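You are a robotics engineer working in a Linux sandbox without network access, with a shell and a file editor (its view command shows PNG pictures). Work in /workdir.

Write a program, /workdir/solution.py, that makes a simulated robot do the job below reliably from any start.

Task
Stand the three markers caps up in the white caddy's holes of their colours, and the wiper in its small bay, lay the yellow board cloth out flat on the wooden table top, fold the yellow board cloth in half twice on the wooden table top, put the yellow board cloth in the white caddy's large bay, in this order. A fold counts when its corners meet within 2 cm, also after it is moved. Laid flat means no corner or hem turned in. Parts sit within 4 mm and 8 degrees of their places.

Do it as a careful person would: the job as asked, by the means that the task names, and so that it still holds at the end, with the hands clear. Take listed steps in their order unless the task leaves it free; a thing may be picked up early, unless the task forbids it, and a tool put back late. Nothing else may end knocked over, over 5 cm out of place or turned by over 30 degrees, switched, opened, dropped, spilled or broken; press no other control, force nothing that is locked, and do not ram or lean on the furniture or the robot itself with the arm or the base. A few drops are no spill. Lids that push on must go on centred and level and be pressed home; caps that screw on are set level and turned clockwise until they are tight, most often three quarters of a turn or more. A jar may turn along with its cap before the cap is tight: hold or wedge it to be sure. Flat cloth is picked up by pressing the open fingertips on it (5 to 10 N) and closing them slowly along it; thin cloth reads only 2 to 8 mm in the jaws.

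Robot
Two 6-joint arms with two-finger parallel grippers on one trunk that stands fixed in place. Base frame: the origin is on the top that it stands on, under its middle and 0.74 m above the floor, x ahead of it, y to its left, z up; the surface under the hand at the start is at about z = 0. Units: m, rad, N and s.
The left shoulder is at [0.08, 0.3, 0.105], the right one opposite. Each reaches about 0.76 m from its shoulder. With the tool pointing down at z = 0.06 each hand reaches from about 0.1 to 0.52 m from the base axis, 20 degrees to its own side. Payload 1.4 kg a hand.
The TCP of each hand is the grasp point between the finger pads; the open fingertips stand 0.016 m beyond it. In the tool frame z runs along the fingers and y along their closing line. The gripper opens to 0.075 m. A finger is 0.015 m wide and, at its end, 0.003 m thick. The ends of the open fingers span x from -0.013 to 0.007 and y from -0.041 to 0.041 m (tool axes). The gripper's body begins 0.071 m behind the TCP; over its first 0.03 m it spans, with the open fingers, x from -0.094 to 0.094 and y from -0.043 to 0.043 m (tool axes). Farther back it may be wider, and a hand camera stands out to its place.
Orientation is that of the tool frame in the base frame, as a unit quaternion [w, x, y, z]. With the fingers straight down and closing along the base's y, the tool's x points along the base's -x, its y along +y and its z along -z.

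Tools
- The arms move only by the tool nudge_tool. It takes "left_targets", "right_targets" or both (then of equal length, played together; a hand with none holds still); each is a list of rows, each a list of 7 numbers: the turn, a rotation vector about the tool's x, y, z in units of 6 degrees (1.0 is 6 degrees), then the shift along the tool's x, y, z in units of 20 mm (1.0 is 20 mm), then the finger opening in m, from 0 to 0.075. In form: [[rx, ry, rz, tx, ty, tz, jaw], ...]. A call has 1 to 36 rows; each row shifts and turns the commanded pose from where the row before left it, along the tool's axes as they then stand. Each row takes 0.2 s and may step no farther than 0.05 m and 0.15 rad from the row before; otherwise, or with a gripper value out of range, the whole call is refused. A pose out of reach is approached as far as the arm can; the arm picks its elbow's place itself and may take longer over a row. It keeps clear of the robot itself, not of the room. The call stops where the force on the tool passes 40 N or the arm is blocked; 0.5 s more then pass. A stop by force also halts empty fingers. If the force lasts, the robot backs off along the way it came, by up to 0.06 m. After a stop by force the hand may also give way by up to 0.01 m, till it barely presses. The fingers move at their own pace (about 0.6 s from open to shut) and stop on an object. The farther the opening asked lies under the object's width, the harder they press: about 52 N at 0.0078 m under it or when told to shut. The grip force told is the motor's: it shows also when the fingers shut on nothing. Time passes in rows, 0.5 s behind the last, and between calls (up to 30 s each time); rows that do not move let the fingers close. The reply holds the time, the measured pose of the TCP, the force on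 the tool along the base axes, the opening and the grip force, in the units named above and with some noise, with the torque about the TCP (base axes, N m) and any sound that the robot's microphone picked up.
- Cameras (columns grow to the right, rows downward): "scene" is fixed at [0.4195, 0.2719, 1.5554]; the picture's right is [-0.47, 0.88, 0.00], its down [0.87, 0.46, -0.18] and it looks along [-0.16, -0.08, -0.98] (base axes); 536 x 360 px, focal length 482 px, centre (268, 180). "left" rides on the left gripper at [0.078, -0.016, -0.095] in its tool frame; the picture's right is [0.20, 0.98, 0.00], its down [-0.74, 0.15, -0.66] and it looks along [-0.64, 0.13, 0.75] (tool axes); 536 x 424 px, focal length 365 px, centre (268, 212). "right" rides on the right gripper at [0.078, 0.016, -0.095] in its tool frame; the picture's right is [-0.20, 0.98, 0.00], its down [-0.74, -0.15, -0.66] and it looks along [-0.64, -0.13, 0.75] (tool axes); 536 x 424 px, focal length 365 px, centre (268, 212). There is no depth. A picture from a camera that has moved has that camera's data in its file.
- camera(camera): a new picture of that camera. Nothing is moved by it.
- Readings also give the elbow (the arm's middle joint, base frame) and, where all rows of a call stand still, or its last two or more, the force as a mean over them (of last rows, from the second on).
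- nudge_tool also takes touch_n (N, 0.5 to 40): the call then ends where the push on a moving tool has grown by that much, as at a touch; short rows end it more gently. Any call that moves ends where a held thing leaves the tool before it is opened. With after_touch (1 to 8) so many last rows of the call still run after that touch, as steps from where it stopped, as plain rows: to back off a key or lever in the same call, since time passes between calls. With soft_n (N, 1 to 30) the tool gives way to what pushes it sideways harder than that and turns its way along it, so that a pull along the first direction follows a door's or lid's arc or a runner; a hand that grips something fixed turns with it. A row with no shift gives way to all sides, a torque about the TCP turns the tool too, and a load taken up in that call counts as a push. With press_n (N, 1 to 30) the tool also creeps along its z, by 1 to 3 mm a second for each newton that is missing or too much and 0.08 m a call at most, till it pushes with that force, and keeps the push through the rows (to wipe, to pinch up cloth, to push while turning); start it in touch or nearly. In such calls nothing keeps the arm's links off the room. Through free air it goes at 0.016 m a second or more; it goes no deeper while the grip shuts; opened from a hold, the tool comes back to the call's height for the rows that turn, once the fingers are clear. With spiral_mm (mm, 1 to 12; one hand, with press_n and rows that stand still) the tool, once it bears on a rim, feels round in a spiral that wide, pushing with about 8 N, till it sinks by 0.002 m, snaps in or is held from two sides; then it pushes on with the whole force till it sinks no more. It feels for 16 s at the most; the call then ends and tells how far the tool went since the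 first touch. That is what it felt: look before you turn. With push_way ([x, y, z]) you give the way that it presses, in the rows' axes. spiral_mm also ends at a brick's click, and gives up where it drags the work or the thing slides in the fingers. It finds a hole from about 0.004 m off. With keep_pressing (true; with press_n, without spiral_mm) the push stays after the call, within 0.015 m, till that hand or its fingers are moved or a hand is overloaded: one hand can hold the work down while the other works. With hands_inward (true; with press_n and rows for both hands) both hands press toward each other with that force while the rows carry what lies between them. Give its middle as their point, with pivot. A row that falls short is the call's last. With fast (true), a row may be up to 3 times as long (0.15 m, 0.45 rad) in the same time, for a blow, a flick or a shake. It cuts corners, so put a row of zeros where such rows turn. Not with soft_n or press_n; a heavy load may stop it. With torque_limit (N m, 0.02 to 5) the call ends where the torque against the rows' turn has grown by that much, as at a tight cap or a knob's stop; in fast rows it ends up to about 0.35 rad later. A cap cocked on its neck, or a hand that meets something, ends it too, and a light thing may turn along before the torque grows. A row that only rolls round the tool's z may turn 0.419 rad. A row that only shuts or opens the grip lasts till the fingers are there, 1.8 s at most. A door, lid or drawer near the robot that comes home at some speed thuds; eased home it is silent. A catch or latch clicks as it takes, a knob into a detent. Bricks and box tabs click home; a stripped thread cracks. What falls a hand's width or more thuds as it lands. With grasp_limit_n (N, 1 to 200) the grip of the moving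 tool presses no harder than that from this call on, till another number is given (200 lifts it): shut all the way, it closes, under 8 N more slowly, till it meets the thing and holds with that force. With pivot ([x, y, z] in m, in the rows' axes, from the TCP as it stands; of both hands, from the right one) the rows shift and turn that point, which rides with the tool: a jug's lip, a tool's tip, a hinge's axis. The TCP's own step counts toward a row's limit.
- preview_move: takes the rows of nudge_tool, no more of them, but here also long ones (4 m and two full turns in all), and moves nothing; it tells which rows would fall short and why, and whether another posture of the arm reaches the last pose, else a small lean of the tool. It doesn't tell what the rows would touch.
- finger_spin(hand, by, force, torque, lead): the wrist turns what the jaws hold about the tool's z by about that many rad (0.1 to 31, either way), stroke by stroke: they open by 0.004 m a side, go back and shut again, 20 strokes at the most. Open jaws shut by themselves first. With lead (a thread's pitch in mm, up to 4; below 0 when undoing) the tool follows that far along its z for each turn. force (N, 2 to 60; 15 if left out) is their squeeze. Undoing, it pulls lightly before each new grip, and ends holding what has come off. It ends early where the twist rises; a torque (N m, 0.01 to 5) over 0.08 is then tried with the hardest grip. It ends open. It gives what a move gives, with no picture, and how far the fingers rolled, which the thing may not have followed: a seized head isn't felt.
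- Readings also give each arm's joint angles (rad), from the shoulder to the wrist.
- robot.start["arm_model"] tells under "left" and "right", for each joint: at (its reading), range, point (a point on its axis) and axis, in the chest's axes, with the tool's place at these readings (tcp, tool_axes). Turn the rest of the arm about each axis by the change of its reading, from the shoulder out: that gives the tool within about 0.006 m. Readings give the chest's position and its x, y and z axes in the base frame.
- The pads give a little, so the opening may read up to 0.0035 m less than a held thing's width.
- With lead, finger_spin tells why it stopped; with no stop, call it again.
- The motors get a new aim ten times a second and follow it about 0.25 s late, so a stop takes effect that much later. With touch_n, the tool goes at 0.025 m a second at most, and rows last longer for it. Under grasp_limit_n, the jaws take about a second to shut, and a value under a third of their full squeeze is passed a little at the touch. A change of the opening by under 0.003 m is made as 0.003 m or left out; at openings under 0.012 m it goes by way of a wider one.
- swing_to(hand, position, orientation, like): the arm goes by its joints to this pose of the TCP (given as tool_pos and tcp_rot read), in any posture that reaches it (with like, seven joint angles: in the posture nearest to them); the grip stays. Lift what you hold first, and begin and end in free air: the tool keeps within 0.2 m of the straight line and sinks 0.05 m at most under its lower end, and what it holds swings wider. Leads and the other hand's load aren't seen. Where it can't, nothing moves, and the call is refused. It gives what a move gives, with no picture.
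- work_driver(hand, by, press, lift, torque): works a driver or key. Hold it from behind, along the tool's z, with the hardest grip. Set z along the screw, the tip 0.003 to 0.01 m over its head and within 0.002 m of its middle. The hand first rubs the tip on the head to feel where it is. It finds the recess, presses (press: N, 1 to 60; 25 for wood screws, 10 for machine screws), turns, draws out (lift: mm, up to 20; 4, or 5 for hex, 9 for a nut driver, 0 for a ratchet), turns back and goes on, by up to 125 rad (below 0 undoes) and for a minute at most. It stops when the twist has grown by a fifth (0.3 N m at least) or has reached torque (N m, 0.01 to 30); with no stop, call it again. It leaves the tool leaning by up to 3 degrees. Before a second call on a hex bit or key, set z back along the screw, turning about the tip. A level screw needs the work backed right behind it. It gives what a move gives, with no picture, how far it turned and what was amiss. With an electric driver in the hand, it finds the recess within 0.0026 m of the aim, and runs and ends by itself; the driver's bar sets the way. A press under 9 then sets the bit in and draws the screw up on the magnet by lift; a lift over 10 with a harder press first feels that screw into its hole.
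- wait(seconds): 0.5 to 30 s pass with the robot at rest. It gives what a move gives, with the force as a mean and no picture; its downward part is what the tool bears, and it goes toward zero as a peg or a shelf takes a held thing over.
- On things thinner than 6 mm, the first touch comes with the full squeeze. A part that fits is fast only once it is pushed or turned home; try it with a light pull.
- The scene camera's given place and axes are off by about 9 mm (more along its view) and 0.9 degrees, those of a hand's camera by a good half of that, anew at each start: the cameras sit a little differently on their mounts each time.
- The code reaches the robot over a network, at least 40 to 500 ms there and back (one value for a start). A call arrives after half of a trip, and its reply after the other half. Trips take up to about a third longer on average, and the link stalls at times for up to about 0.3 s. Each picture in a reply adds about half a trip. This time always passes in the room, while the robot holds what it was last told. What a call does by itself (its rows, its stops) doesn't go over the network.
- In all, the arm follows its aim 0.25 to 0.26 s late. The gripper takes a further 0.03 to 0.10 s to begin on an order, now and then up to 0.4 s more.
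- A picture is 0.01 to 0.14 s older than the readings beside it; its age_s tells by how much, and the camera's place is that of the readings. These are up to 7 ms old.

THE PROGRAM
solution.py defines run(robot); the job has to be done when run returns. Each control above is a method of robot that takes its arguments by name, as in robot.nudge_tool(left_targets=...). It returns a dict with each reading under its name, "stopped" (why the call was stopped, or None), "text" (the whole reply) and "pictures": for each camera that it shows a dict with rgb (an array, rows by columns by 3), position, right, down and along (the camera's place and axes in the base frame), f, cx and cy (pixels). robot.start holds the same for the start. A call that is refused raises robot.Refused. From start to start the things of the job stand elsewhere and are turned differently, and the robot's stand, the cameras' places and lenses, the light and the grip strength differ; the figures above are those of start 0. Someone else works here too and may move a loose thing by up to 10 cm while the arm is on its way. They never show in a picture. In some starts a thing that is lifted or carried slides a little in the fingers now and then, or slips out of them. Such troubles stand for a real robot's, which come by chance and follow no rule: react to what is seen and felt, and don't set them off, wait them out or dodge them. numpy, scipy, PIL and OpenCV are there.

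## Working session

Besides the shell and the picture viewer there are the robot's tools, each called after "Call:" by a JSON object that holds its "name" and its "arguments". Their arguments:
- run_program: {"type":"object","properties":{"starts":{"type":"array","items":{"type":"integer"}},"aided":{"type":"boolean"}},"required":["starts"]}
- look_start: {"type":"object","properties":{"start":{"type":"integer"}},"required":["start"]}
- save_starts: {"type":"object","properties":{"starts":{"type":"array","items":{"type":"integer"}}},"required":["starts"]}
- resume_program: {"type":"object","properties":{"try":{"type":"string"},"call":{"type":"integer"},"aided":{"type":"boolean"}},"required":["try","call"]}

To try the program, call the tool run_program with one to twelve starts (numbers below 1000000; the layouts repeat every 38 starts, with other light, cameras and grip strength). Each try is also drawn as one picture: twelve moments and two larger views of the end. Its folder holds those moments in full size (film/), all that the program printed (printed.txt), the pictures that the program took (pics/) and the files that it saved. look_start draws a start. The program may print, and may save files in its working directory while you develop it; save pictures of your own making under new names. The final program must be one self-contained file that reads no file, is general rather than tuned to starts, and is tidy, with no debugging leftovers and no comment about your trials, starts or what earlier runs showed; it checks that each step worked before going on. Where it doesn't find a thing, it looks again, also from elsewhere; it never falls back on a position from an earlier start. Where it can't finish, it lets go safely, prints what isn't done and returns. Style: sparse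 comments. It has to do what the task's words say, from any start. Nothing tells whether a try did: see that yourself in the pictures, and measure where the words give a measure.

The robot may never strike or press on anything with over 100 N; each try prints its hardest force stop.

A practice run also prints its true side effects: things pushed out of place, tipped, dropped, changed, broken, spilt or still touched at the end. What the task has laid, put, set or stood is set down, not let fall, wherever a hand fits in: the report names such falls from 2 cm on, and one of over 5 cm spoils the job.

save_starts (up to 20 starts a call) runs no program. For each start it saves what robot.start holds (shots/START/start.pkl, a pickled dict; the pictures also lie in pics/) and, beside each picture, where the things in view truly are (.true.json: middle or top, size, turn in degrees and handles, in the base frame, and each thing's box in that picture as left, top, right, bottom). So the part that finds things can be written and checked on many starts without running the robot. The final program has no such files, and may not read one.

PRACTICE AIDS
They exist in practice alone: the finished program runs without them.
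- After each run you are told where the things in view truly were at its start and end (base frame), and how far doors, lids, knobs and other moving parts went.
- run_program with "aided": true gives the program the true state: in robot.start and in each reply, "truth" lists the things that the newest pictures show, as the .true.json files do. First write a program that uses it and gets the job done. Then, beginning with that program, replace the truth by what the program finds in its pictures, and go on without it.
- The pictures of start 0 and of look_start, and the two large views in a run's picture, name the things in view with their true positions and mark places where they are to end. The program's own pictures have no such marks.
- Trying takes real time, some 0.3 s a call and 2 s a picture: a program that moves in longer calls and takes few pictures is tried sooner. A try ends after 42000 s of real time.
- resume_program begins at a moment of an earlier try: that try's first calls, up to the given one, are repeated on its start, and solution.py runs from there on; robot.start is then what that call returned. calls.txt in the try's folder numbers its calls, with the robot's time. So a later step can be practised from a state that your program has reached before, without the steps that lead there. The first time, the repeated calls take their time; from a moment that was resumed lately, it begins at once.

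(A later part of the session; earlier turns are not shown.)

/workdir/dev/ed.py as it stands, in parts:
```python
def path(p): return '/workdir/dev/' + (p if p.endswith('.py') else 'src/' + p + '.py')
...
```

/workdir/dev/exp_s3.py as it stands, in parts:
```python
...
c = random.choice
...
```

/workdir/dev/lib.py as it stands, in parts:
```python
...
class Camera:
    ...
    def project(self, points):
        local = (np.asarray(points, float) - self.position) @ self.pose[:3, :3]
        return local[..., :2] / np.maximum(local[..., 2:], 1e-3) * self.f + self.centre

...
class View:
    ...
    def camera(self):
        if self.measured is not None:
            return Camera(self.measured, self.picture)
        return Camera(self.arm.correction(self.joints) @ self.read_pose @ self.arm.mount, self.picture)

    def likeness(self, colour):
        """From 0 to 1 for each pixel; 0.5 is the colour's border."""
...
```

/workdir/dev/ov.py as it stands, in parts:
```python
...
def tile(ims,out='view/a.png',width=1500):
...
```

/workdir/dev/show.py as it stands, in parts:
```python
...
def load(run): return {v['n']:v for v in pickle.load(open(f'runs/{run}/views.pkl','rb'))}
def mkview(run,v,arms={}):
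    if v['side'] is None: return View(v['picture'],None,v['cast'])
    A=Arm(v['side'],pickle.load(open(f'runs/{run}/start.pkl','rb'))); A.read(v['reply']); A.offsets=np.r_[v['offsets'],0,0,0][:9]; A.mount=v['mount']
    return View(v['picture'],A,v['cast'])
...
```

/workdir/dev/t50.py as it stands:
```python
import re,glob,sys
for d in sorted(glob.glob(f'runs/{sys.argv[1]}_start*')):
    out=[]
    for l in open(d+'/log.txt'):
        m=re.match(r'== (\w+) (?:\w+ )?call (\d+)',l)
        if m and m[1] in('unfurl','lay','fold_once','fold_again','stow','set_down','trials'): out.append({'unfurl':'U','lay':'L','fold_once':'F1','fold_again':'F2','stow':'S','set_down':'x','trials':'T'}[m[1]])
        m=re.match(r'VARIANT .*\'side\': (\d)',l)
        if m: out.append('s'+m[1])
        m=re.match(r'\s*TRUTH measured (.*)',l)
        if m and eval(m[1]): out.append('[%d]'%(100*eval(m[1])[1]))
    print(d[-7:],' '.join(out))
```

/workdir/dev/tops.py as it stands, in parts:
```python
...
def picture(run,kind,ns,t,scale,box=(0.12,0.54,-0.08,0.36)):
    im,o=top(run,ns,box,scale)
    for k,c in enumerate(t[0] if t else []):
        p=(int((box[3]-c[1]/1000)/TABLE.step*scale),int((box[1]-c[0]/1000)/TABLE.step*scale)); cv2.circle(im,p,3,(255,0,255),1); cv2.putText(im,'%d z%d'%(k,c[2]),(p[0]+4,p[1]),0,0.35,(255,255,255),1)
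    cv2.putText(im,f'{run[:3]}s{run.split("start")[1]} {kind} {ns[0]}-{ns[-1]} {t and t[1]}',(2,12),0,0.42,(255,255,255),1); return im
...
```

```bash
cd /workdir; cat dev/exp_s3.py; cat dev/dbgc.py; cat dev/tops.py; cat dev/show.py; cat dev/lg.sh
```

```text
import random, os
random.seed(os.urandom(8))
c = random.choice
def variant(cls, name, **options):
    f = getattr(cls, name)
    def g(self, *a):
        new = {k: c(v) for k, v in options.items()}; V.update(new); log('VARIANT', name, new)
        return f(self, *a)
    setattr(cls, name, g)
PRESSED = {}
_grip = Body.grip
def grip(self, jaws, rows=1, **o):
    r = _grip(self, jaws, rows, **o)
    if 'press_n' in o and min(jaws.values()) > 0: PRESSED.update({a: (a.pose, a.width) for a in jaws})
    return r
Body.grip = grip
_pinch = Hands.pinch
def pinch(self, grasps, poses, follow):
    edges = {a: g.point for a, g in grasps.items()}
    _pinch(self, grasps, poses, follow)
    for a, g in grasps.items():
        P, w = PRESSED[a]; y = P[:3, 1] * np.sign(P[:3, 1] @ g.inward); tips = apply(P, FINGER_END)
        log('SCOOP', dict(kind=KIND[0], arm=a.side[0], n=COUNT['call'], depth=mm(g.jaw - g.gap), gap=mm(g.gap), tilt=round(float(np.degrees(g.tilt)), 1), press=V['press'], slow=V['slow'], follow=follow,
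            io=round(float(g.inward @ unit(g.point - a.base)), 2), lean=int(np.degrees(np.arcsin(abs(P[2, 0])))), true_tilt=round(float(np.degrees(np.arcsin(y[2]))), 1),
            true_gap=round(float((edges[a] - tips) @ g.inward + w / 2) * 1000, 1), z=round(float(tips[2]) * 1000, 1), w=round(a.width * 1000, 1), held=bool(holds_cloth(a))))
Hands.pinch = pinch
KIND = ['job']
_play = Body.play
def play(self, paths, openings=None, **o):
    t = self.reply['clock']; r = _play(self, paths, openings, **o)
    if 'press_n' in o and self.reply['clock'] - t > 3.5: log('SLOWTEXT', self.reply['text'][:330].replace('\n', ' / '))
    return r
Body.play = play
def trials(cloth, kind, quad, places, rounds, z, **options):
    hands, L, R = cloth.hands, cloth.left, cloth.right; KIND[0] = kind; fails = {L: 0, R: 0}; log('== trials', kind, 'call', COUNT['call'], time.strftime('%H:%M:%S'))
    for _ in range(rounds):
        V.update(press=c([5, 12]), slow=c([0, 5])); grasps = {}
        for arm, sign in ((L, 1), (R, -1)):
            if places[arm]:
                side, inset = places[arm][0]
                how = dict(yaw=bearing(sign * quad.along[2]), lean=HEM_LEAN) if side == 2 else {}
                if side == 2: how['yaw'] = bearing(-sign * LEFT + 0.0 * AHEAD)
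                grasps[arm] = Grasp(quad.on_side(side, inset), quad.inward[side], c(options['depth']), c(options['gap']), rad(c(options['tilt'])), **how)
        if not grasps: break
        try:
            poses = hands.hover(grasps, z); hands.pinch(grasps, poses, 0)
            held = [a for a in grasps if holds_cloth(a)]
            if held and kind == 'two':
                hands.carry({a: [(grasps[a].point + 0.045 * grasps[a].inward + 0.045 * UP, yaw_of(a), tilt_of(a))] for a in held}, 0.12)
                for a in held: log('PEEK', a.side[0], hands.look(a).n)
                T(cloth.bench, 'peek')
            if held:
                hands.carry({a: [(grasps[a].point + 0.013 * grasps[a].inward + 0.008 * UP, yaw_of(a), tilt_of(a))] for a in held}, 0.1)
                hands.let_go(list(grasps), 0.04)
                for a in held: log('AFTER', a.side[0], hands.look(a).n)
                T(cloth.bench, 'after')
            for a in grasps:
                fails[a] = 0 if a in held else fails[a] + 1
                if fails[a] % 3 == 0: places[a].pop(0)
        except Setback as e:
            log('  trial setback', e); hands.let_go([L, R])
            for a in grasps: places[a].pop(0)
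    KIND[0] = 'job'; V.update(press=6, slow=0)
DONE = set()
_quad = Outline.quad
_measure = Hands.measure
def measure(self, *a):
    if self.body.reply['clock'] > CAP: raise Failed('time')
    V.update(press=c([5, 12]), slow=c([0, 5]))
    o = _measure(self, *a); q = _quad(o, AHEAD); cloth = CLOTH[0]; L, R = self.left, self.right
    if 'one' not in DONE and q.share > 0.75 and abs(q.lengths[2] - CLOTH_SIDE) < 0.03:
        DONE.add('one')
        trials(cloth, 'one', q, {L: [(3, .19), (3, .135), (3, .08), (2, -.105), (2, -.045)], R: [(1, -.135), (1, -.08), (2, .045), (2, .105)]}, ROUNDS[0], 0.002,
               depth=[.016, .02, .024, .028, .034], gap=[.004, .008], tilt=[1.5, 2.5, 3.5, 5, 6.5])
        return _measure(self, *a)
    if 'two' not in DONE and a[1] == 0.004 and q.measures(CLOTH_SIDE / 2, CLOTH_SIDE, 0.035, 0.03):
        DONE.add('two')
        trials(cloth, 'two', q, {L: [(3, .06), (2, -.06), (2, -.115)], R: [(1, -.06), (2, .115), (2, .05), (1, -.1)]}, ROUNDS[1], 0.004,
               depth=[.02, .024, .028], gap=[.005, .009], tilt=[4, 5.5, 7, 9])
        return _measure(self, *a)
    return o
Hands.measure = measure
CLOTH = []; CAP = 700; ROUNDS = [8, 4]
spy(Cloth, 'put_away', lambda s, *a: CLOTH.append(s))
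Cloth.is_flat = lambda s, q: q.measures(CLOTH_SIDE, CLOTH_SIDE, 0.03, 0.022) and q.share > 0.9
variant(Cloth, 'fold_once', sweep=[0, 0.012, 0.02], depth1=[0.015, 0.02])
variant(Cloth, 'fold_again', sweep=[0, 0.02, 0.035], depth2=[0.024, 0.028], gap2=[0.006], tilt2=[5.5, 7], inset2=[0.09])
V['peek'] = lambda s, grasps: ([s.bench.look(arm) for arm in grasps], T(s.bench, 'lifted'))
run = guarded(run)
def mm(x): return (np.array(x) * 1000).round().astype(int).tolist()
def spy(cls, name, before=None, after=None):
    f = getattr(cls, name)
    def g(self, *a, **k):
        if before: before(self, *a, **k)
        try: r = f(self, *a, **k)
        except Failed as e:
            if not hasattr(e, 'told'): e.told = 1; log('  !!', name, e)
            raise
        if after: after(self, r, *a, **k)
        return r
    setattr(cls, name, g)
def stage(name):
    def before(self, *a, **k):
        log('==', name, 'call', COUNT['call'], time.strftime('%H:%M:%S'))
        save_state(self.bench, 'state%d.pkl' % COUNT['call'])
        pickle.dump((name, getattr(self, 'spot', 0), getattr(self, 'table_edge', 0), [(type(x).__name__, vars(x)) if hasattr(x, '__dict__') else (None, x) for x in a if name != 'lay']), open('stage%d.pkl' % COUNT['call'], 'wb'))
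    return before
for _n in ('unfurl', 'spread', 'lay', 'fold_once', 'fold_again', 'stow', 'set_down'): spy(Cloth, _n, stage(_n))
spy(Cloth, 'find_spot', None, lambda s, r: log('  spot', mm(s.spot), s.table_edge))
spy(Cloth, 'fold_over')
spy(Outline, 'left_behind', None, lambda s, r, *a: (T(BENCH[0], 'halfway'), log('  left behind %.1f cm2' % (r * 1e4))))
spy(Outline, 'apex', None, lambda s, r, *a: log('  apex', r is not None and (r[:2] * 1000).round(1)))
def told_quad(s, q, *a): log('  quad %.2f' % q.share, mm(q.corners[:, :2]), mm(q.lengths), 'dents', mm(q.dents), 'blunts', mm(q.blunts), np.degrees(q.skews).astype(int))
spy(Outline, 'quad', None, told_quad)
spy(Hands, 'measure', None, lambda s, o, *a: (T(s.bench, 'measured'), log('  share %.2f' % o.share)))
spy(Hands, 'find_tip', None, lambda s, c, *a: (T(s.bench, 'tip'), log('  tip', desc(c))))
spy(Outline, 'edge', None, lambda s, p, near, *a: log('  sight', mm(near), p is not None and mm(p - near)))
_hanging_tip = hanging_tip
def hanging_tip(view, line):
    r = _hanging_tip(view, line); log('  hanging', mm(line), r and (mm(r[0]), mm(r[1]))); return r
spy(Hands, 'close_on', lambda s, arm, tip, yaws: (T(s.bench, 'hang'), log('  close_on', mm(tip), int(np.degrees(yaws[0])))), lambda s, r, arm, *a: log('  closed_on', int(np.degrees(r)), mm(arm.width)))
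spy(Hands, 'hover', None, lambda s, r, *a: T(s.bench, 'hover'))
spy(Hands, 'catch', None, lambda s, r, arm, *a: (s.bench.look(arm), T(s.bench, 'caught')))
spy(Hands, 'pinch', None, lambda s, r, grasps, *a, **k: ([s.bench.look(arm) for arm in grasps], T(s.bench, 'closed'), log('  pressed', [mm(g.point) for g in grasps.values()])) if PEEK else None)
spy(Hands, 'carry', None, lambda s, r, routes, *a: S(s.bench, 'high') if PEEK and max(tips_of(arm)[2] for arm in routes) > 0.25 else None); spy(Cloth, 'fold_again')
PEEK = True
for _n in ('pick_marker', 'move_marker', 'press_home', 'insert_marker', 'pick_wiper', 'seat_wiper', 'put_back'): spy(Parts, _n, stage(_n))
for _n in ('marker_stands', 'wiper_sits'): spy(Parts, _n, None, lambda s, r, *a: log('  check', r))
spy(Bench, 'survey'); spy(Bench, 'search'); spy(Cloth, 'put_away', stage('put_away'))
BENCH = []
_init = Bench.__init__
def bench_init(self, robot):
    _init(self, robot); BENCH[:] = [self]
    if robot.start['clock'] < 0.01: pickle.dump(robot.start, open('start.pkl', 'wb'))
Bench.__init__ = bench_init
def resume(robot, run, call):
    bench = restore(robot, run, 'state%d.pkl' % call); name, spot, edge, a = pickle.load(open(f'/workdir/runs/{run}/stage{call}.pkl', 'rb'))
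    cloth = Cloth(bench); cloth.spot, cloth.table_edge = spot, edge
    def thaw(kind, x):
        if kind is None: return x
        o = object.__new__(globals()[kind]); vars(o).update(x); return o
    return cloth, [thaw(*x) for x in a]
# tops.py run scale [first last]: top views of each "measured"/"tip" moment, true corners marked
import sys,re,glob; sys.path.insert(0,'dev'); from show import *; import show
def moments(run):
    ns=[]; out=[]
    for l in open(f'runs/{run}/log.txt'):
        m=re.match(r'(\d+) camera (left|right)',l)
        if m: ns.append(int(m[1]))
        if l.startswith('==') or 'sight' in l or 'TRUTH closed' in l: ns=[]
        m=re.match(r'\s*TRUTH (measured|tip) (.*)',l)
        if m and ns: out.append((m[1],ns,eval(m[2]))); ns=[]
    return out
def picture(run,kind,ns,t,scale,box=(0.12,0.54,-0.08,0.36)):
    im,o=top(run,ns,box,scale)
    for k,c in enumerate(t[0] if t else []):
        p=(int((box[3]-c[1]/1000)/TABLE.step*scale),int((box[1]-c[0]/1000)/TABLE.step*scale)); cv2.circle(im,p,3,(255,0,255),1); cv2.putText(im,'%d z%d'%(k,c[2]),(p[0]+4,p[1]),0,0.35,(255,255,255),1)
    cv2.putText(im,f'{run[:3]}s{run.split("start")[1]} {kind} {ns[0]}-{ns[-1]} {t and t[1]}',(2,12),0,0.42,(255,255,255),1); return im
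if __name__=='__main__':
    scale=float(sys.argv[1]); ims=[]
    import functools; show.load=functools.lru_cache(1)(show.load)
    for a in sys.argv[2:]:
        r,*rng=a.split(':'); run=sorted(glob.glob(f'runs/{r}*'))[0][5:]; lo,hi=map(int,rng[0].split('-')) if rng else (0,9999)
        ims+=[picture(run,k,ns,t,scale) for k,ns,t in moments(run) if lo<=ns[-1]<=hi and (len(rng)<2 or k[0]==rng[1])]
    tile(ims,width=2000)
# usage: show.py run scale n1 n2 ...   (call numbers of pictures; overlays the last fit of each model)
import sys,pickle; sys.path.insert(0,'dev'); import lib; from lib import *; from ov import tile
def load(run): return {v['n']:v for v in pickle.load(open(f'runs/{run}/views.pkl','rb'))}
def mkview(run,v,arms={}):
    if v['side'] is None: return View(v['picture'],None,v['cast'])
    A=Arm(v['side'],pickle.load(open(f'runs/{run}/start.pkl','rb'))); A.read(v['reply']); A.offsets=np.r_[v['offsets'],0,0,0][:9]; A.mount=v['mount']
    return View(v['picture'],A,v['cast'])
def draw(v,scale,fits=None):
    rgb=v['picture']['rgb']; g=min(2.0,200/np.percentile(rgb,98))
    im=cv2.resize(np.clip(rgb*g,0,255).astype(np.uint8),None,fx=scale,fy=scale,interpolation=cv2.INTER_CUBIC if scale>1 else cv2.INTER_AREA)
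    for name,cp,pose,share in {f[0]:f for f in (v['fits'] if fits is None else fits)}.values():
        cam=Camera(cp,v['picture'])
        for p in cam.project(apply(pose,getattr(lib,name)(apply(inverse(pose),cam.position))[0])):
            cv2.circle(im,tuple(np.round((p+0.5)*scale-0.5).astype(int).tolist()),1,(255,0,255),-1)
    cv2.putText(im,str(v['n']),(4,16),0,0.5,(255,255,255),1); return im
if __name__=='__main__':
    V=load(sys.argv[1]); tile([draw(V[int(n)],float(sys.argv[2])) for n in sys.argv[3:]],width=1620)
def top(run, ns, box=(0.05,0.55,-0.1,0.55), scale=2, z=0.002):
    V=load(run); vs=[mkview(run,V[n]) for n in ns]; o=Outline(vs,z); tot=0; W=1e-9
    for v in vs:
        e=v.camera.position; w=(TABLE.draw(v,v.clear,z)>0.99)/((TABLE.x-e[0])**2+(TABLE.y-e[1])**2+e[2]**2)**4
        tot=tot+w[...,None]*TABLE.draw(v,v.picture['rgb'],z); W=W+w
    im=cv2.resize(np.clip(tot/W[...,None]*1.2,0,255).astype(np.uint8),None,fx=scale,fy=scale)
    for p,s in zip(TABLE.to_cells(o.points),o.seen): cv2.circle(im,tuple(np.round((p+.5)*scale-.5).astype(int).tolist()),0,(0,255,0) if s else (255,0,0),-1)
    a,b=(TABLE.to_cells([[box[0],box[2]],[box[1],box[3]]])*scale).astype(int)
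    return np.ascontiguousarray(im[a[1]:b[1],a[0]:b[0]].transpose(1,0,2)[::-1,::-1]),o
#!/bin/bash
# lg.sh [run] [grep -v pattern]: short log
cd /workdir; date; R=${1:-$(ls runs | tail -1)}; R=$(ls runs | grep "^$R" | head -1); echo $R
grep -v "camera${2:+\|$2}" runs/$R/log.txt | sed 's/{.press_n.*}/press/; s/\.[0-9]\]/]/g; s/\. / /g; s/  */ /g; s/, /,/g' | cut -c1-${W:-170}
```

```bash
cd /workdir; python3 dev/t50.py 058 2>&1 | cut -c1-420; ls runs | tail -15
```

```text
start46 [28] U L [75] L [95] T [95] F1 [50] T [49] F2 x x
start47 [28] U x [24] U L [46] U L [89] T [85] L [97] F1 [50] T [47] F2 x x
start48 [28] U L [74] L [96] T [90] L [98] F1 x [97] F1 x [97] F1 x x
start49 [28] U x [20] U L [47] U L [78] T [84] L [96] L [95] F1 [49] T x x
start50 [28] U x [25] U L [65] L [73] L x [85] L x
start51 [28] U x [24] U x [22] U L [78] T [83] L [93] L x
start52 [28] U L [56] U x [20] U L [85] L [98] T [90] L x
start53 [28] U L [68] L [81] L [98] T [92] x [92] x [92] L [98] F1 [51] T [49] U L x
start54 [28] U x [22] U L [41] U L [78] L [79] L [81] L [80] x [80] L x
start55 [28] U x [20] U L x
start56 [28] U L [85] T [83] L x [24] U L [81] L [98] F1 x
start57 x
055_start37
056_start45
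057_start45
058_start46
058_start47
058_start48
058_start49
058_start50
058_start51
058_start52
058_start53
058_start54
058_start55
058_start56
058_start57
```

```bash
cd /workdir; for s in 46 47 48 56; do echo "#### $s"; grep -n "camera scene\|left behind\|TRUTH halfway\|TRUTH lifted\|== fold\|apex\|TRUTH measured\|TRUTH hover" runs/058_start$s/log.txt | awk '/== fold/{p=1} p' | cut -c1-200 | head -24; done
```

```text
#### 46
570:== fold_once call 329 09:29:05
576:  TRUTH hover [[[192, -17, 1], [486, 17, 1], [459, 295, 2], [188, 263, 28]], 0.95, 0.028]
577:333 camera scene
592:  TRUTH lifted [[[220, -10, 54], [474, 15, 1], [443, 305, 2], [212, 249, 62]], 0.85, 0.062]
594:344 camera scene
595:  TRUTH halfway [[[326, -1, 112], [473, 15, 1], [444, 304, 2], [316, 259, 119]], 0.59, 0.119]
596:  left behind 0.0 cm2
597:  apex [449.6 280.2]
598:  apex [433.4 290. ]
599:  apex [477.5   1.5]
600:  apex [465.5   0.6]
615:  TRUTH measured [[[473, 24, 5], [469, 17, 1], [454, 306, 1], [447, 299, 3]], 0.5, 0.02]
624:  TRUTH hover [[[473, 24, 5], [469, 17, 1], [454, 306, 1], [447, 299, 3]], 0.5, 0.02]
650:  TRUTH hover [[[474, 34, 5], [469, 23, 1], [458, 316, 2], [443, 309, 3]], 0.51, 0.022]
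678:  TRUTH hover [[[476, 25, 5], [470, 16, 1], [468, 310, 1], [452, 294, 3]], 0.51, 0.023]
703:  TRUTH hover [[[474, 27, 5], [474, 24, 1], [474, 300, 1], [465, 293, 3]], 0.49, 0.023]
731:  TRUTH measured [[[488, 57, 7], [479, 28, 1], [473, 311, 1], [467, 295, 3]], 0.49, 0.022]
735:== fold_again call 427 09:38:35
740:  TRUTH hover [[[488, 57, 7], [479, 28, 1], [473, 311, 1], [467, 295, 3]], 0.49, 0.022]
741:431 camera scene
752:  TRUTH lifted [[[486, 55, 6], [476, 28, 1], [470, 301, 40], [463, 295, 36]], 0.46, 0.059]
754:440 camera scene
755:  TRUTH halfway [[[486, 55, 6], [476, 28, 1], [467, 146, 79], [463, 147, 88]], 0.32, 0.12]
756:  left behind 24.9 cm2
#### 47
768:== fold_once call 434 09:32:33
774:  TRUTH hover [[[497, -26, 3], [499, 263, 1], [208, 268, 1], [207, -17, 3]], 0.97, 0.009]
775:438 camera scene
790:  TRUTH lifted [[[487, -28, 3], [490, 262, 1], [233, 265, 52], [239, -11, 63]], 0.87, 0.063]
792:450 camera scene
793:  TRUTH halfway [[[487, -28, 4], [490, 261, 1], [342, 264, 110], [322, -10, 119]], 0.59, 0.119]
794:  left behind 0.0 cm2
795:  apex [484.9 264.5]
796:  apex False
797:  apex [477.9 -29.3]
798:  apex False
811:  TRUTH measured [[[504, -26, 1], [492, 264, 1], [511, 255, -6], [500, -27, 8]], 0.5, 0.015]
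820:  TRUTH hover [[[504, -26, 1], [492, 264, 1], [511, 255, -6], [500, -27, 8]], 0.5, 0.015]
850:  TRUTH hover [[[494, -25, 5], [497, 266, 1], [514, 259, -4], [502, -24, 8]], 0.49, 0.016]
883:  TRUTH hover [[[524, 0, -30], [501, 264, 1], [517, 249, -5], [524, 16, -17]], 0.46, 0.023]
912:  TRUTH hover [[[505, -3, 1], [500, 274, 1], [521, 246, -6], [519, 12, -2]], 0.45, 0.022]
944:  TRUTH measured [[[514, -14, -3], [491, 274, 1], [514, 248, -5], [513, -11, 5]], 0.47, 0.02]
948:== fold_again call 539 09:41:36
953:  TRUTH hover [[[514, -14, -3], [491, 274, 1], [514, 248, -5], [513, -11, 5]], 0.47, 0.02]
954:543 camera scene
965:  TRUTH lifted [[[500, -5, 2], [485, 283, 1], [499, 271, 2], [498, -2, 9]], 0.45, 0.056]
967:552 camera scene
968:  TRUTH halfway [[[501, -5, 2], [465, 223, 44], [485, 179, 34], [498, -2, 9]], 0.33, 0.115]
969:  left behind 8.1 cm2
#### 48
619:== fold_once call 346 09:28:59
625:  TRUTH hover [[[199, -17, 1], [491, -17, 1], [495, 274, 3], [202, 267, 8]], 0.98, 0.013]
626:350 camera scene
642:  TRUTH lifted [[[225, -19, 53], [484, -13, 1], [487, 279, 2], [225, 254, 46]], 0.84, 0.058]
644:362 camera scene
645:  TRUTH halfway [[[334, -20, 112], [484, -13, 1], [488, 278, 4], [329, 259, 109]], 0.59, 0.118]
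646:  left behind 14.0 cm2
650:  !! fold_over a layer was left behind
665:  TRUTH measured [[[197, -13, 13], [484, -13, 1], [489, 278, 4], [194, 267, 6]], 0.97, 0.014]
670:== fold_once call 378 09:32:25
676:  TRUTH hover [[[197, -13, 13], [484, -13, 1], [489, 278, 4], [194, 267, 6]], 0.97, 0.014]
677:382 camera scene
691:  TRUTH lifted [[[228, -15, 56], [481, -5, 1], [477, 287, 3], [228, 256, 59]], 0.84, 0.059]
693:393 camera scene
694:  TRUTH halfway [[[337, -16, 109], [479, -5, 1], [479, 286, 4], [333, 259, 121]], 0.59, 0.121]
695:  left behind 11.0 cm2
699:  !! fold_over a layer was left behind
716:  TRUTH measured [[[191, -9, 13], [479, -5, 1], [479, 286, 3], [185, 273, 4]], 0.97, 0.013]
721:== fold_once call 411 09:34:43
727:  TRUTH hover [[[191, -9, 13], [479, -5, 1], [479, 286, 3], [185, 273, 4]], 0.97, 0.013]
728:415 camera scene
742:  TRUTH lifted [[[228, -8, 54], [479, -5, 1], [478, 287, 2], [215, 273, 51]], 0.85, 0.054]
744:426 camera scene
745:  TRUTH halfway [[[343, -4, 109], [479, -5, 1], [478, 287, 3], [314, 278, 113]], 0.62, 0.113]
#### 56
749:== fold_once call 437 09:40:03
755:  TRUTH hover [[[187, -35, 1], [186, 257, 4], [477, 253, 1], [477, -33, 1]], 0.98, 0.009]
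756:441 camera scene
772:  TRUTH hover [[[175, -21, 1], [201, 239, 50], [469, 256, 1], [465, -35, 1]], 0.97, 0.05]
786:  TRUTH lifted [[[202, -23, 34], [235, 238, 63], [470, 254, 1], [459, -37, 1]], 0.87, 0.063]
788:461 camera scene
789:  TRUTH halfway [[[312, -25, 98], [344, 218, 97], [471, 253, 1], [459, -37, 1]], 0.62, 0.113]
790:  left behind 0.0 cm2
791:  apex [486.  246.8]
792:  apex False
793:  apex [485.1 -39.3]
794:  apex False
```

```bash
cd /workdir; cat dev/src/c_vision.py | head -120; cat dev/src/f_bench.py; cat dev/dbg.py
```

```text
WOOD = np.array([0.17, 0.0, -0.31])
COLOURS = ("red", "green", "blue")
FINGERTIP = np.array([0.0055, 0.0016, 0.0165])
FINGER_FACES = (
    [(0.006, 0, 0.017), (0.006, 0.0035, 0.017), (0.006, 0.0075, -0.01), (0.005, 0.026, -0.047), (0.008, 0.027, -0.085),
     (0.008, 0, -0.085)],
    [(0.006, 0, 0.017), (-0.006, 0, 0.015), (-0.0215, 0, -0.002), (-0.043, 0, -0.038), (-0.045, 0, -0.07),
     (0.008, 0, -0.085)])


def sample(image, pixels, outside=0.0):
    flat = np.ascontiguousarray(pixels, np.float32).reshape(-1, pixels.shape[-2], 2)
    values = cv2.remap(image, flat, None, cv2.INTER_LINEAR, borderValue=(outside,) * 4)
    return values.reshape(pixels.shape[:-1] + image.shape[2:])


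def finger_points(points, width, sign):
    return (np.array(points, float) + [0, width / 2, 0]) * [1, sign, 1]


class View:
    """A picture, the pose that it was taken from, and its colours relative to white."""

    def __init__(self, picture, arm=None, cast=None):
        self.picture, self.arm = picture, arm
        self.grey = cv2.GaussianBlur(picture["rgb"].astype(np.float32), (0, 0), 0.6)
        self.log = np.log(self.grey + 4) - np.float32(0 if cast is None else cast)
        self.clear = np.ones(self.grey.shape[:2], np.float32)
        self.measured = given_pose(picture) if arm is None else None
        if arm is not None:
            self.joints, self.width = arm.joints, arm.width
            self.read_pose = given_pose(picture) @ inverse(arm.given_mount)
            self.mask_fingers()

    def mask_fingers(self):
        fingers = np.zeros(self.clear.shape, np.uint8)
        for sign in (-1, 1):
            for face in FINGER_FACES:
                outline = self.tool_camera.project(finger_points(face, self.width, sign))
                cv2.fillPoly(fingers, [np.round(outline).astype(np.int32)], 1)
        fingers[int(self.tool_camera.project([0.022, 0.0, -0.071])[1]):] = 1
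        self.clear = np.float32(1 - cv2.dilate(fingers, np.ones((7, 7), np.uint8)))

    def hide(self, points, radius):
        """Marks as out of sight what lies behind balls around these points."""
        camera = self.camera
        for point in points:
            depth = (point - camera.position) @ camera.pose[:3, 2]
            if depth > radius + 0.005:
                cv2.circle(self.clear, np.round(camera.project(point)).astype(int).tolist(), int(radius * camera.f / depth), 0, -1)

    def without(self, colour):
        """This view with all that has the colour marked as out of sight."""
        view = copy(self)
        view.clear = self.clear * (cv2.dilate(self.likeness(colour), np.ones((9, 9), np.uint8)) < 0.5)
        return view

    @property
    def tool_camera(self):
        return Camera(self.arm.mount, self.picture)

    @property
    def camera(self):
        if self.measured is not None:
            return Camera(self.measured, self.picture)
        return Camera(self.arm.correction(self.joints) @ self.read_pose @ self.arm.mount, self.picture)

    def likeness(self, colour):
        """From 0 to 1 for each pixel; 0.5 is the colour's border."""
        a, b = self.log[..., 0] - self.log[..., 1], self.log[..., 2] - self.log[..., 1]
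        margin = {
            "red": lambda: np.minimum(a + 0.7 * b, a - b) - 0.3,
            "green": lambda: -a - np.maximum(b, 0) * 1.5 - 0.22,
            "blue": lambda: b - np.maximum(a, 0) - 0.25,
            "orange": lambda: np.minimum(a - 0.37, -b - 0.25),
            "yellow": lambda: -b - 1.2 * np.maximum(np.abs(a - 0.14) - 0.08, 0) - 0.55,
            "yellowish": lambda: np.minimum(2 * a - b - 0.4, -b - 0.2),
            "wood": lambda: 0.17 - np.hypot(a - WOOD[0], b - WOOD[2]),
            "white": lambda: 0.16 - np.hypot(a, b),
        }[colour]()
        return np.float32(np.clip(0.5 + 2.5 * margin, 0, 1))

    def blobs(self, colour, z, smallest, largest):
        """Outlines, on the plane at height z, of the patches of a colour with an area in this range."""
        mask = np.uint8(self.likeness(colour) * self.clear > 0.5)
        mask = cv2.morphologyEx(mask, cv2.MORPH_CLOSE, np.ones((3, 3), np.uint8))
        camera, found = self.camera, []
        for contour in cv2.findContours(mask, cv2.RETR_EXTERNAL, cv2.CHAIN_APPROX_NONE)[0]:
            if len(contour) >= 6:
                blob = Blob(contour[:, 0], camera, z)
                blob.cut = bool(sample(self.clear, blob.pixels[:, None] + [[2, 0], [-2, 0], [0, 2], [0, -2]]).min() < 0.5)
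                if smallest < blob.area < largest:
                    found.append(blob)
        return found


def find_fingertip(brightness, expected):
    """The pixel of the dark finger's tip near the expected one, or None."""
    x, y = np.round(expected).astype(int)
    if y < 50 or not 50 < x < brightness.shape[1] - 50:
        return None
    window = cv2.resize(brightness[y - 50:y + 70, x - 50:x + 50], None, fx=4, fy=4)
    dark, light = np.percentile(window, 3), np.median(window[:60])
    labels = ndimage.label(window < 0.6 * dark + 0.4 * light)[0]
    if light < 1.6 * dark or not labels[-1].any():
        return None
    rows, columns = np.nonzero(labels == np.bincount(labels[-1])[1:].argmax() + 1)
    top = columns[rows < rows.min() + 12]
    if rows.min() < 8 or np.ptp(top) > 56 or np.ptp(columns[rows < rows.min() + 60]) > 110:
        return None
    return np.array([(top.mean() + 0.5) / 4 + x - 50.5, rows.min() / 4 + y - 50.5])


class Blob:
    def __init__(self, pixels, camera, z):
        self.pixels, self.cut = pixels, False
        self.outline = camera.on_plane(pixels, z)
        moments = cv2.moments(np.float32(self.outline[:, :2] * 1000))


# Joint readings from which each hand's camera sees the caddy; the first joint counts from the caddy's bearing.
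CADDY_POSTURES = {
    "left": [[0.73, -0.28, 2.33, 0.67, 2.73, -1.47], [0.47, 0.12, 1.74, 1.36, 2.15, -0.2], [-0.19, 0.3, 1.36, 1.33, 1.48, -1.36],
             [-0.17, 0.5, 1.17, 1.39, 1.71, 0.68], [-0.88, 0.28, 1.67, 1.16, 0.63, 0.23], [-0.83, -0.28, 1.95, 0.83, 1.03, 1.76]],
    "right": [[-0.06, 0.61, 0.97, 0.6, 2.06, -1.83], [-0.27, 0.55, 1.16, 0.51, 1.42, -1.84], [-0.25, 0.5, 1.45, -0.07, 1.54, -1.91],
              [-0.34, 0.85, 1.15, -0.04, 0.47, 1.53]]}


class Bench:
    """Finds the things on the table."""

    def __init__(self, robot):
        self.body = Body(robot)
        self.left, self.right = self.body.left, self.body.right
        self.casts, self.views = {}, []
        self.caddy, self.hole_colours = None, None

    def look(self, arm=None):
        name = "scene" if arm is None else arm.side
        picture = self.body.call("camera", camera=name)["pictures"][name]
        if name not in self.casts:
            self.casts[name] = colour_cast([View(picture, arm)])
        view = View(picture, arm, self.casts[name])
        self.views = [view] + self.views[:9]
        return view

    def look_over(self, arm, point, yaw=None, back=0.04):
        yaw = bearing(point - arm.base) if yaw is None else yaw
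        out = at_height(point, 0) - back * heading(yaw) - arm.base
        place = arm.base + unit(out) * max(np.linalg.norm(out), 0.13) + 0.125 * UP
        self.body.travel({arm: arm.within_reach(pointing(place, yaw))})
        return self.look(arm)

    def search(self, name, spot, colours):
        """What spot finds in the newest views or in new ones of the whole table. Patches of its colours are looked at first."""
        arm, views, visited = self.left, list(self.views), [UP]
        places = [arm.base + reach * heading(rad(angle))
                  for reach, angles in ((0.3, (-15, 20, 55, -50, 85)), (0.18, (70, 10, -50)), (0.4, (-55, -25, 5, 35, 65))) for angle in angles]
        for _ in range(24):
            for view in views:
                found = spot(view)
                if found is not None:
                    return found
            clues = [blob.centre for view in views for colour in colours for blob in view.blobs(colour, 0.012, 2.5e-4, 6e-3)]
            places = [clue for clue in clues if 0.12 < distance(clue, arm.base) < 0.5 and clue[1] > 0 and not self.is_placed(clue)] + places
            places = [place for place in places if min(distance(place, other) for other in visited) > 0.035]
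            if not places:
                break
            visited.append(places[0])
            arm.jaw = JAW_OPEN
            views = [self.look_over(arm, places[0], back=0.075), self.look()]
        raise Failed(f"the {name} was not found")

    def is_placed(self, point):
        return self.caddy is not None and on_holes(self.caddy, point)

    def survey(self):
        """Finds the caddy and calibrates both arms on it."""
        for _ in range(3):
            self.body.park(self.right)
            self.views = []
            first = self.look_over(self.left, self.left.base + 0.3 * heading(rad(-35)))
            self.look()
            rough, self.hole_colours = self.search("caddy", rough_caddy, ["green"])
            calibration = Calibration([self.left, self.right], rough)
            views = self.circle_caddy(calibration, first)
            views += self.circle_caddy(calibration, self.look_over(self.right, self.right.base + 0.42 * heading(rad(65))))
            self.body.park(self.right)
            calibration.solve()
            calibration.sightings, calibration.rings = [], []
            for view in views:
                calibration.add_edges(view)
            if np.sum(calibration.solve() < 2.5) >= len(views) - 1:
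                self.caddy = calibration.caddy
                return
        raise Failed("the caddy could not be measured")

    def circle_caddy(self, calibration, first):
        arm, views = first.arm, []
        calibration.add_fingers(first)
        calibration.solve()
        for posture in CADDY_POSTURES[arm.side]:
            self.body.travel({arm: posture + np.eye(6)[0] * bearing(calibration.caddy[:3, 3] - arm.base) * arm.axes[0, 2]})
            views.append(self.look(arm))
            calibration.add_fingers(views[-1])
            calibration.add_rings(views[-1], self.hole_colours)
            calibration.solve()
            calibration.add_edges(views[-1], search=len(views) < 3)
        return views

    def caddy_in(self, view):
        """The caddy's pose as this view sees it, or None."""
        view = view.without("orange").without("yellow")
        fit = fit_caddy(view, self.caddy, spread=CALIBRATED)
        if fit.share < 0.55:
            guess = caddy_at_rings(view, self.caddy, self.hole_colours)
            others = [fit_caddy(view, guess, spread=CALIBRATED), fit_caddy(view, guess, search=True)]
            fit = max(zip([fit] + others, (0.05, 0.05, -0.1)), key=lambda pair: pair[0].share + pair[1])[0]
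        if fit.share < 0.42 or fit.count < 30:
            return None
        if distance(fit.pose[:3, 3], self.caddy[:3, 3]) > 0.008:
            self.caddy = flat_frame(*fit.pose[:2, 3], bearing(fit.pose[:3, 0]))
        return fit.pose


import pickle, traceback, time
np.set_printoptions(linewidth=200, suppress=True, precision=4)
LOG = open('log.txt', 'w'); COUNT = dict(call=0, pic=0)
def log(*a): print(*a, file=LOG, flush=True)
_call = Body.call
def call(self, tool, **k):
    r = _call(self, tool, **k); COUNT['call'] += 1
    if tool == 'camera':
        COUNT['pic'] += 1; self.truth = r.get('truth'); log(COUNT['call'], 'camera', k['camera'])
    else:
        arms = [a for a in (self.left, self.right) if a.side + '_targets' in k]
        log(COUNT['call'], 't%.1f' % r['clock'], *[f"{a.side[0]}{len(k[a.side+'_targets'])} {(a.position*1000).round(1)} w{a.width*1000:.1f} g{r[a.side+'_grasp_force']:.0f} f{r[a.side+'_wrist_force'][2]:.0f} roll{np.degrees(a.pose[2,1]):.1f}" for a in arms], {n: v for n, v in k.items() if 'targets' not in n} or '', (r['stopped'] or '')[:70], '|'.join(l for l in r['text'].splitlines() if 'sound' in l or 'short' in l))
    return r
Body.call = call
_look = Bench.look
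VIEWS = []
def look(self, arm=None):
    v = _look(self, arm); v.n = COUNT['call']; v.fits = []
    VIEWS.append(dict(n=v.n, picture=v.picture, side=arm and arm.side, reply={k: x for k, x in self.body.reply.items() if k != 'pictures'}, camera=v.camera.pose, mount=arm and arm.mount, offsets=arm and arm.offsets, truth=self.body.truth, fits=v.fits, cast=self.casts['scene' if arm is None else arm.side]))
    return v
Bench.look = look
QUIET = []
def quiet(f):
    def g(view, *a, **k):
        QUIET.append(1); r = f(view, *a, **k); QUIET.pop()
        if not QUIET: note(view, r)
        return r
    return g
def note(v, f):
    v.fits.append((f.model.__name__, f.camera.pose, f.pose, f.share))
    log('   fit', v.n, f.model.__name__, '%.2f' % f.share, f.count, (f.pose[:3, 3] * 1000).round(1), np.degrees(rotvec(f.pose[:3, :3])).round(1))
fit_caddy, held_marker = quiet(fit_caddy), quiet(held_marker)
_fit = Fit.__init__
def fit_init(self, sights, model, guess, spread, stages, pivot=None):
    _fit(self, sights, model, guess, spread, stages, pivot)
    v, c = sights[0]; self.model, self.camera = model, c
    if model is not ring_edges and hasattr(v, 'fits') and not QUIET:
        note(v, self)
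Fit.__init__ = fit_init
_solve = Calibration.solve
def cal_solve(self):
    m = _solve(self); log('   cal', m.round(1), [np.degrees(a.offsets[:6]).round(1).tolist() for a in self.arms], (self.caddy[:3, 3] * 1000).round(1), len(self.tips)); return m
Calibration.solve = cal_solve
_miss = Body.miss
def miss(self, arm, goal):
    m = _miss(self, arm, goal); log('   miss %.1f dz %.1f' % (m * 1000, (arm.position[2] - goal[2, 3]) * 1000)); return m
Body.miss = miss
def save_state(bench, name='state.pkl'):
    robot, views = bench.body.robot, bench.views
    bench.body.robot = None; bench.views = []
    pickle.dump(dict(call=COUNT['call'], casts=bench.casts, caddy=bench.caddy, colours=bench.hole_colours, posts=bench.body.posts, arms={a.side: vars(a) for a in (bench.left, bench.right)}), open(name, 'wb'))
    bench.body.robot, bench.views = robot, views
def guarded(f):
    def run(robot):
        try: f(robot)
        except Exception: print(traceback.format_exc()[-900:]); log(traceback.format_exc())
        pickle.dump(VIEWS, open('views.pkl', 'wb'))
    return run
def restore(robot, run, name='state.pkl'):
    S = pickle.load(open(f'/workdir/runs/{run}/{name}', 'rb')); now = robot.start
    first = pickle.load(open(f'/workdir/runs/{run}/start.pkl', 'rb')); pickle.dump(first, open('start.pkl', 'wb'))
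    class Old: start = first
    bench = Bench(Old); bench.body.robot = robot
    for a in (bench.left, bench.right): vars(a).update(S['arms'][a.side]); a.offsets = np.r_[a.offsets, 0, 0, 0][:9]
    bench.casts, bench.caddy, bench.hole_colours, bench.body.posts = S['casts'], S['caddy'], S['colours'], S['posts']
    bench.body.call('wait', seconds=0.5); COUNT['call'] = S['call']; COUNT['call'] += 1
    return bench
def restore3(robot):
    bench = restore(robot, '011_start3'); c = pickle.load(open('/workdir/dev/cal3.pkl', 'rb'))
    for a, (o, m) in zip((bench.left, bench.right), c): a.offsets, a.mount = np.r_[o, 0, 0, 0], m
    bench.caddy = c[2]; bench.body.posts = [at_height(p, 0.139) for p in apply(c[2], HOLES)]
    bench.casts['right'] = pickle.load(open('/workdir/runs/013_start3/views.pkl', 'rb'))[0]['cast']
    return bench
def T(bench, tag=''):
    t = [t for t in bench.body.truth or [] if 'cloth' in t['name']]
    log('  TRUTH', tag, t and [(np.array(t[0]['own_corners']) * 1000).astype(int).tolist(), t[0]['lies_open'], t[0]['top_z']])

def S(bench, tag=''):
    v = bench.look(); T(bench, tag); return v
def desc(c):
    return None if c is None else ((c.tip * 1000).astype(int)[:2], 'in', int(np.degrees(bearing(c.inward))), c.is_square)
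def again(robot, run, name='state.pkl'):
    return restore(robot, run, name)
def variant():
    import fcntl
    with open('/workdir/dev/queue.txt', 'r+') as f:
        fcntl.flock(f, fcntl.LOCK_EX); lines = f.read().splitlines(); f.seek(0); f.truncate(); f.write('\n'.join(lines[1:]))
    log('VARIANT', lines[0], time.strftime('%H:%M:%S')); return eval('dict(%s)' % lines[0])
```

```bash
cd /workdir; cat > dev/t52.py <<'E'
# scene crops: before / halfway with masks
import sys; sys.path.insert(0,'dev'); from show import *
ims=[]
for run,ns in (('058_start46',(333,344,431,440)),('058_start48',(350,362,382,393))):
    Vs=load(run)
    for n in ns:
        v=mkview(run,Vs[n]); v.measured=Vs[n]['camera']
        rgb=v.picture['rgb']; c=v.camera.project(np.array([0.33,0.14,0])).astype(int)
        y=v.likeness('yellow')>0.5
        im=cv2.resize(rgb[max(c[1]-80,0):c[1]+80,max(c[0]-80,0):c[0]+80],None,fx=2.5,fy=2.5,interpolation=cv2.INTER_CUBIC).copy()
        m=cv2.resize(np.uint8(y[max(c[1]-80,0):c[1]+80,max(c[0]-80,0):c[0]+80]),None,fx=2.5,fy=2.5,interpolation=cv2.INTER_NEAREST)
        cv2.drawContours(im,cv2.findContours(m,cv2.RETR_LIST,cv2.CHAIN_APPROX_NONE)[0],-1,(255,0,255),1)
        cv2.putText(im,str(n),(4,16),0,0.5,(255,255,255),1); ims.append(im)
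tile(ims,width=1620)
E
python3 dev/t52.py
```

```text
(no output)
```

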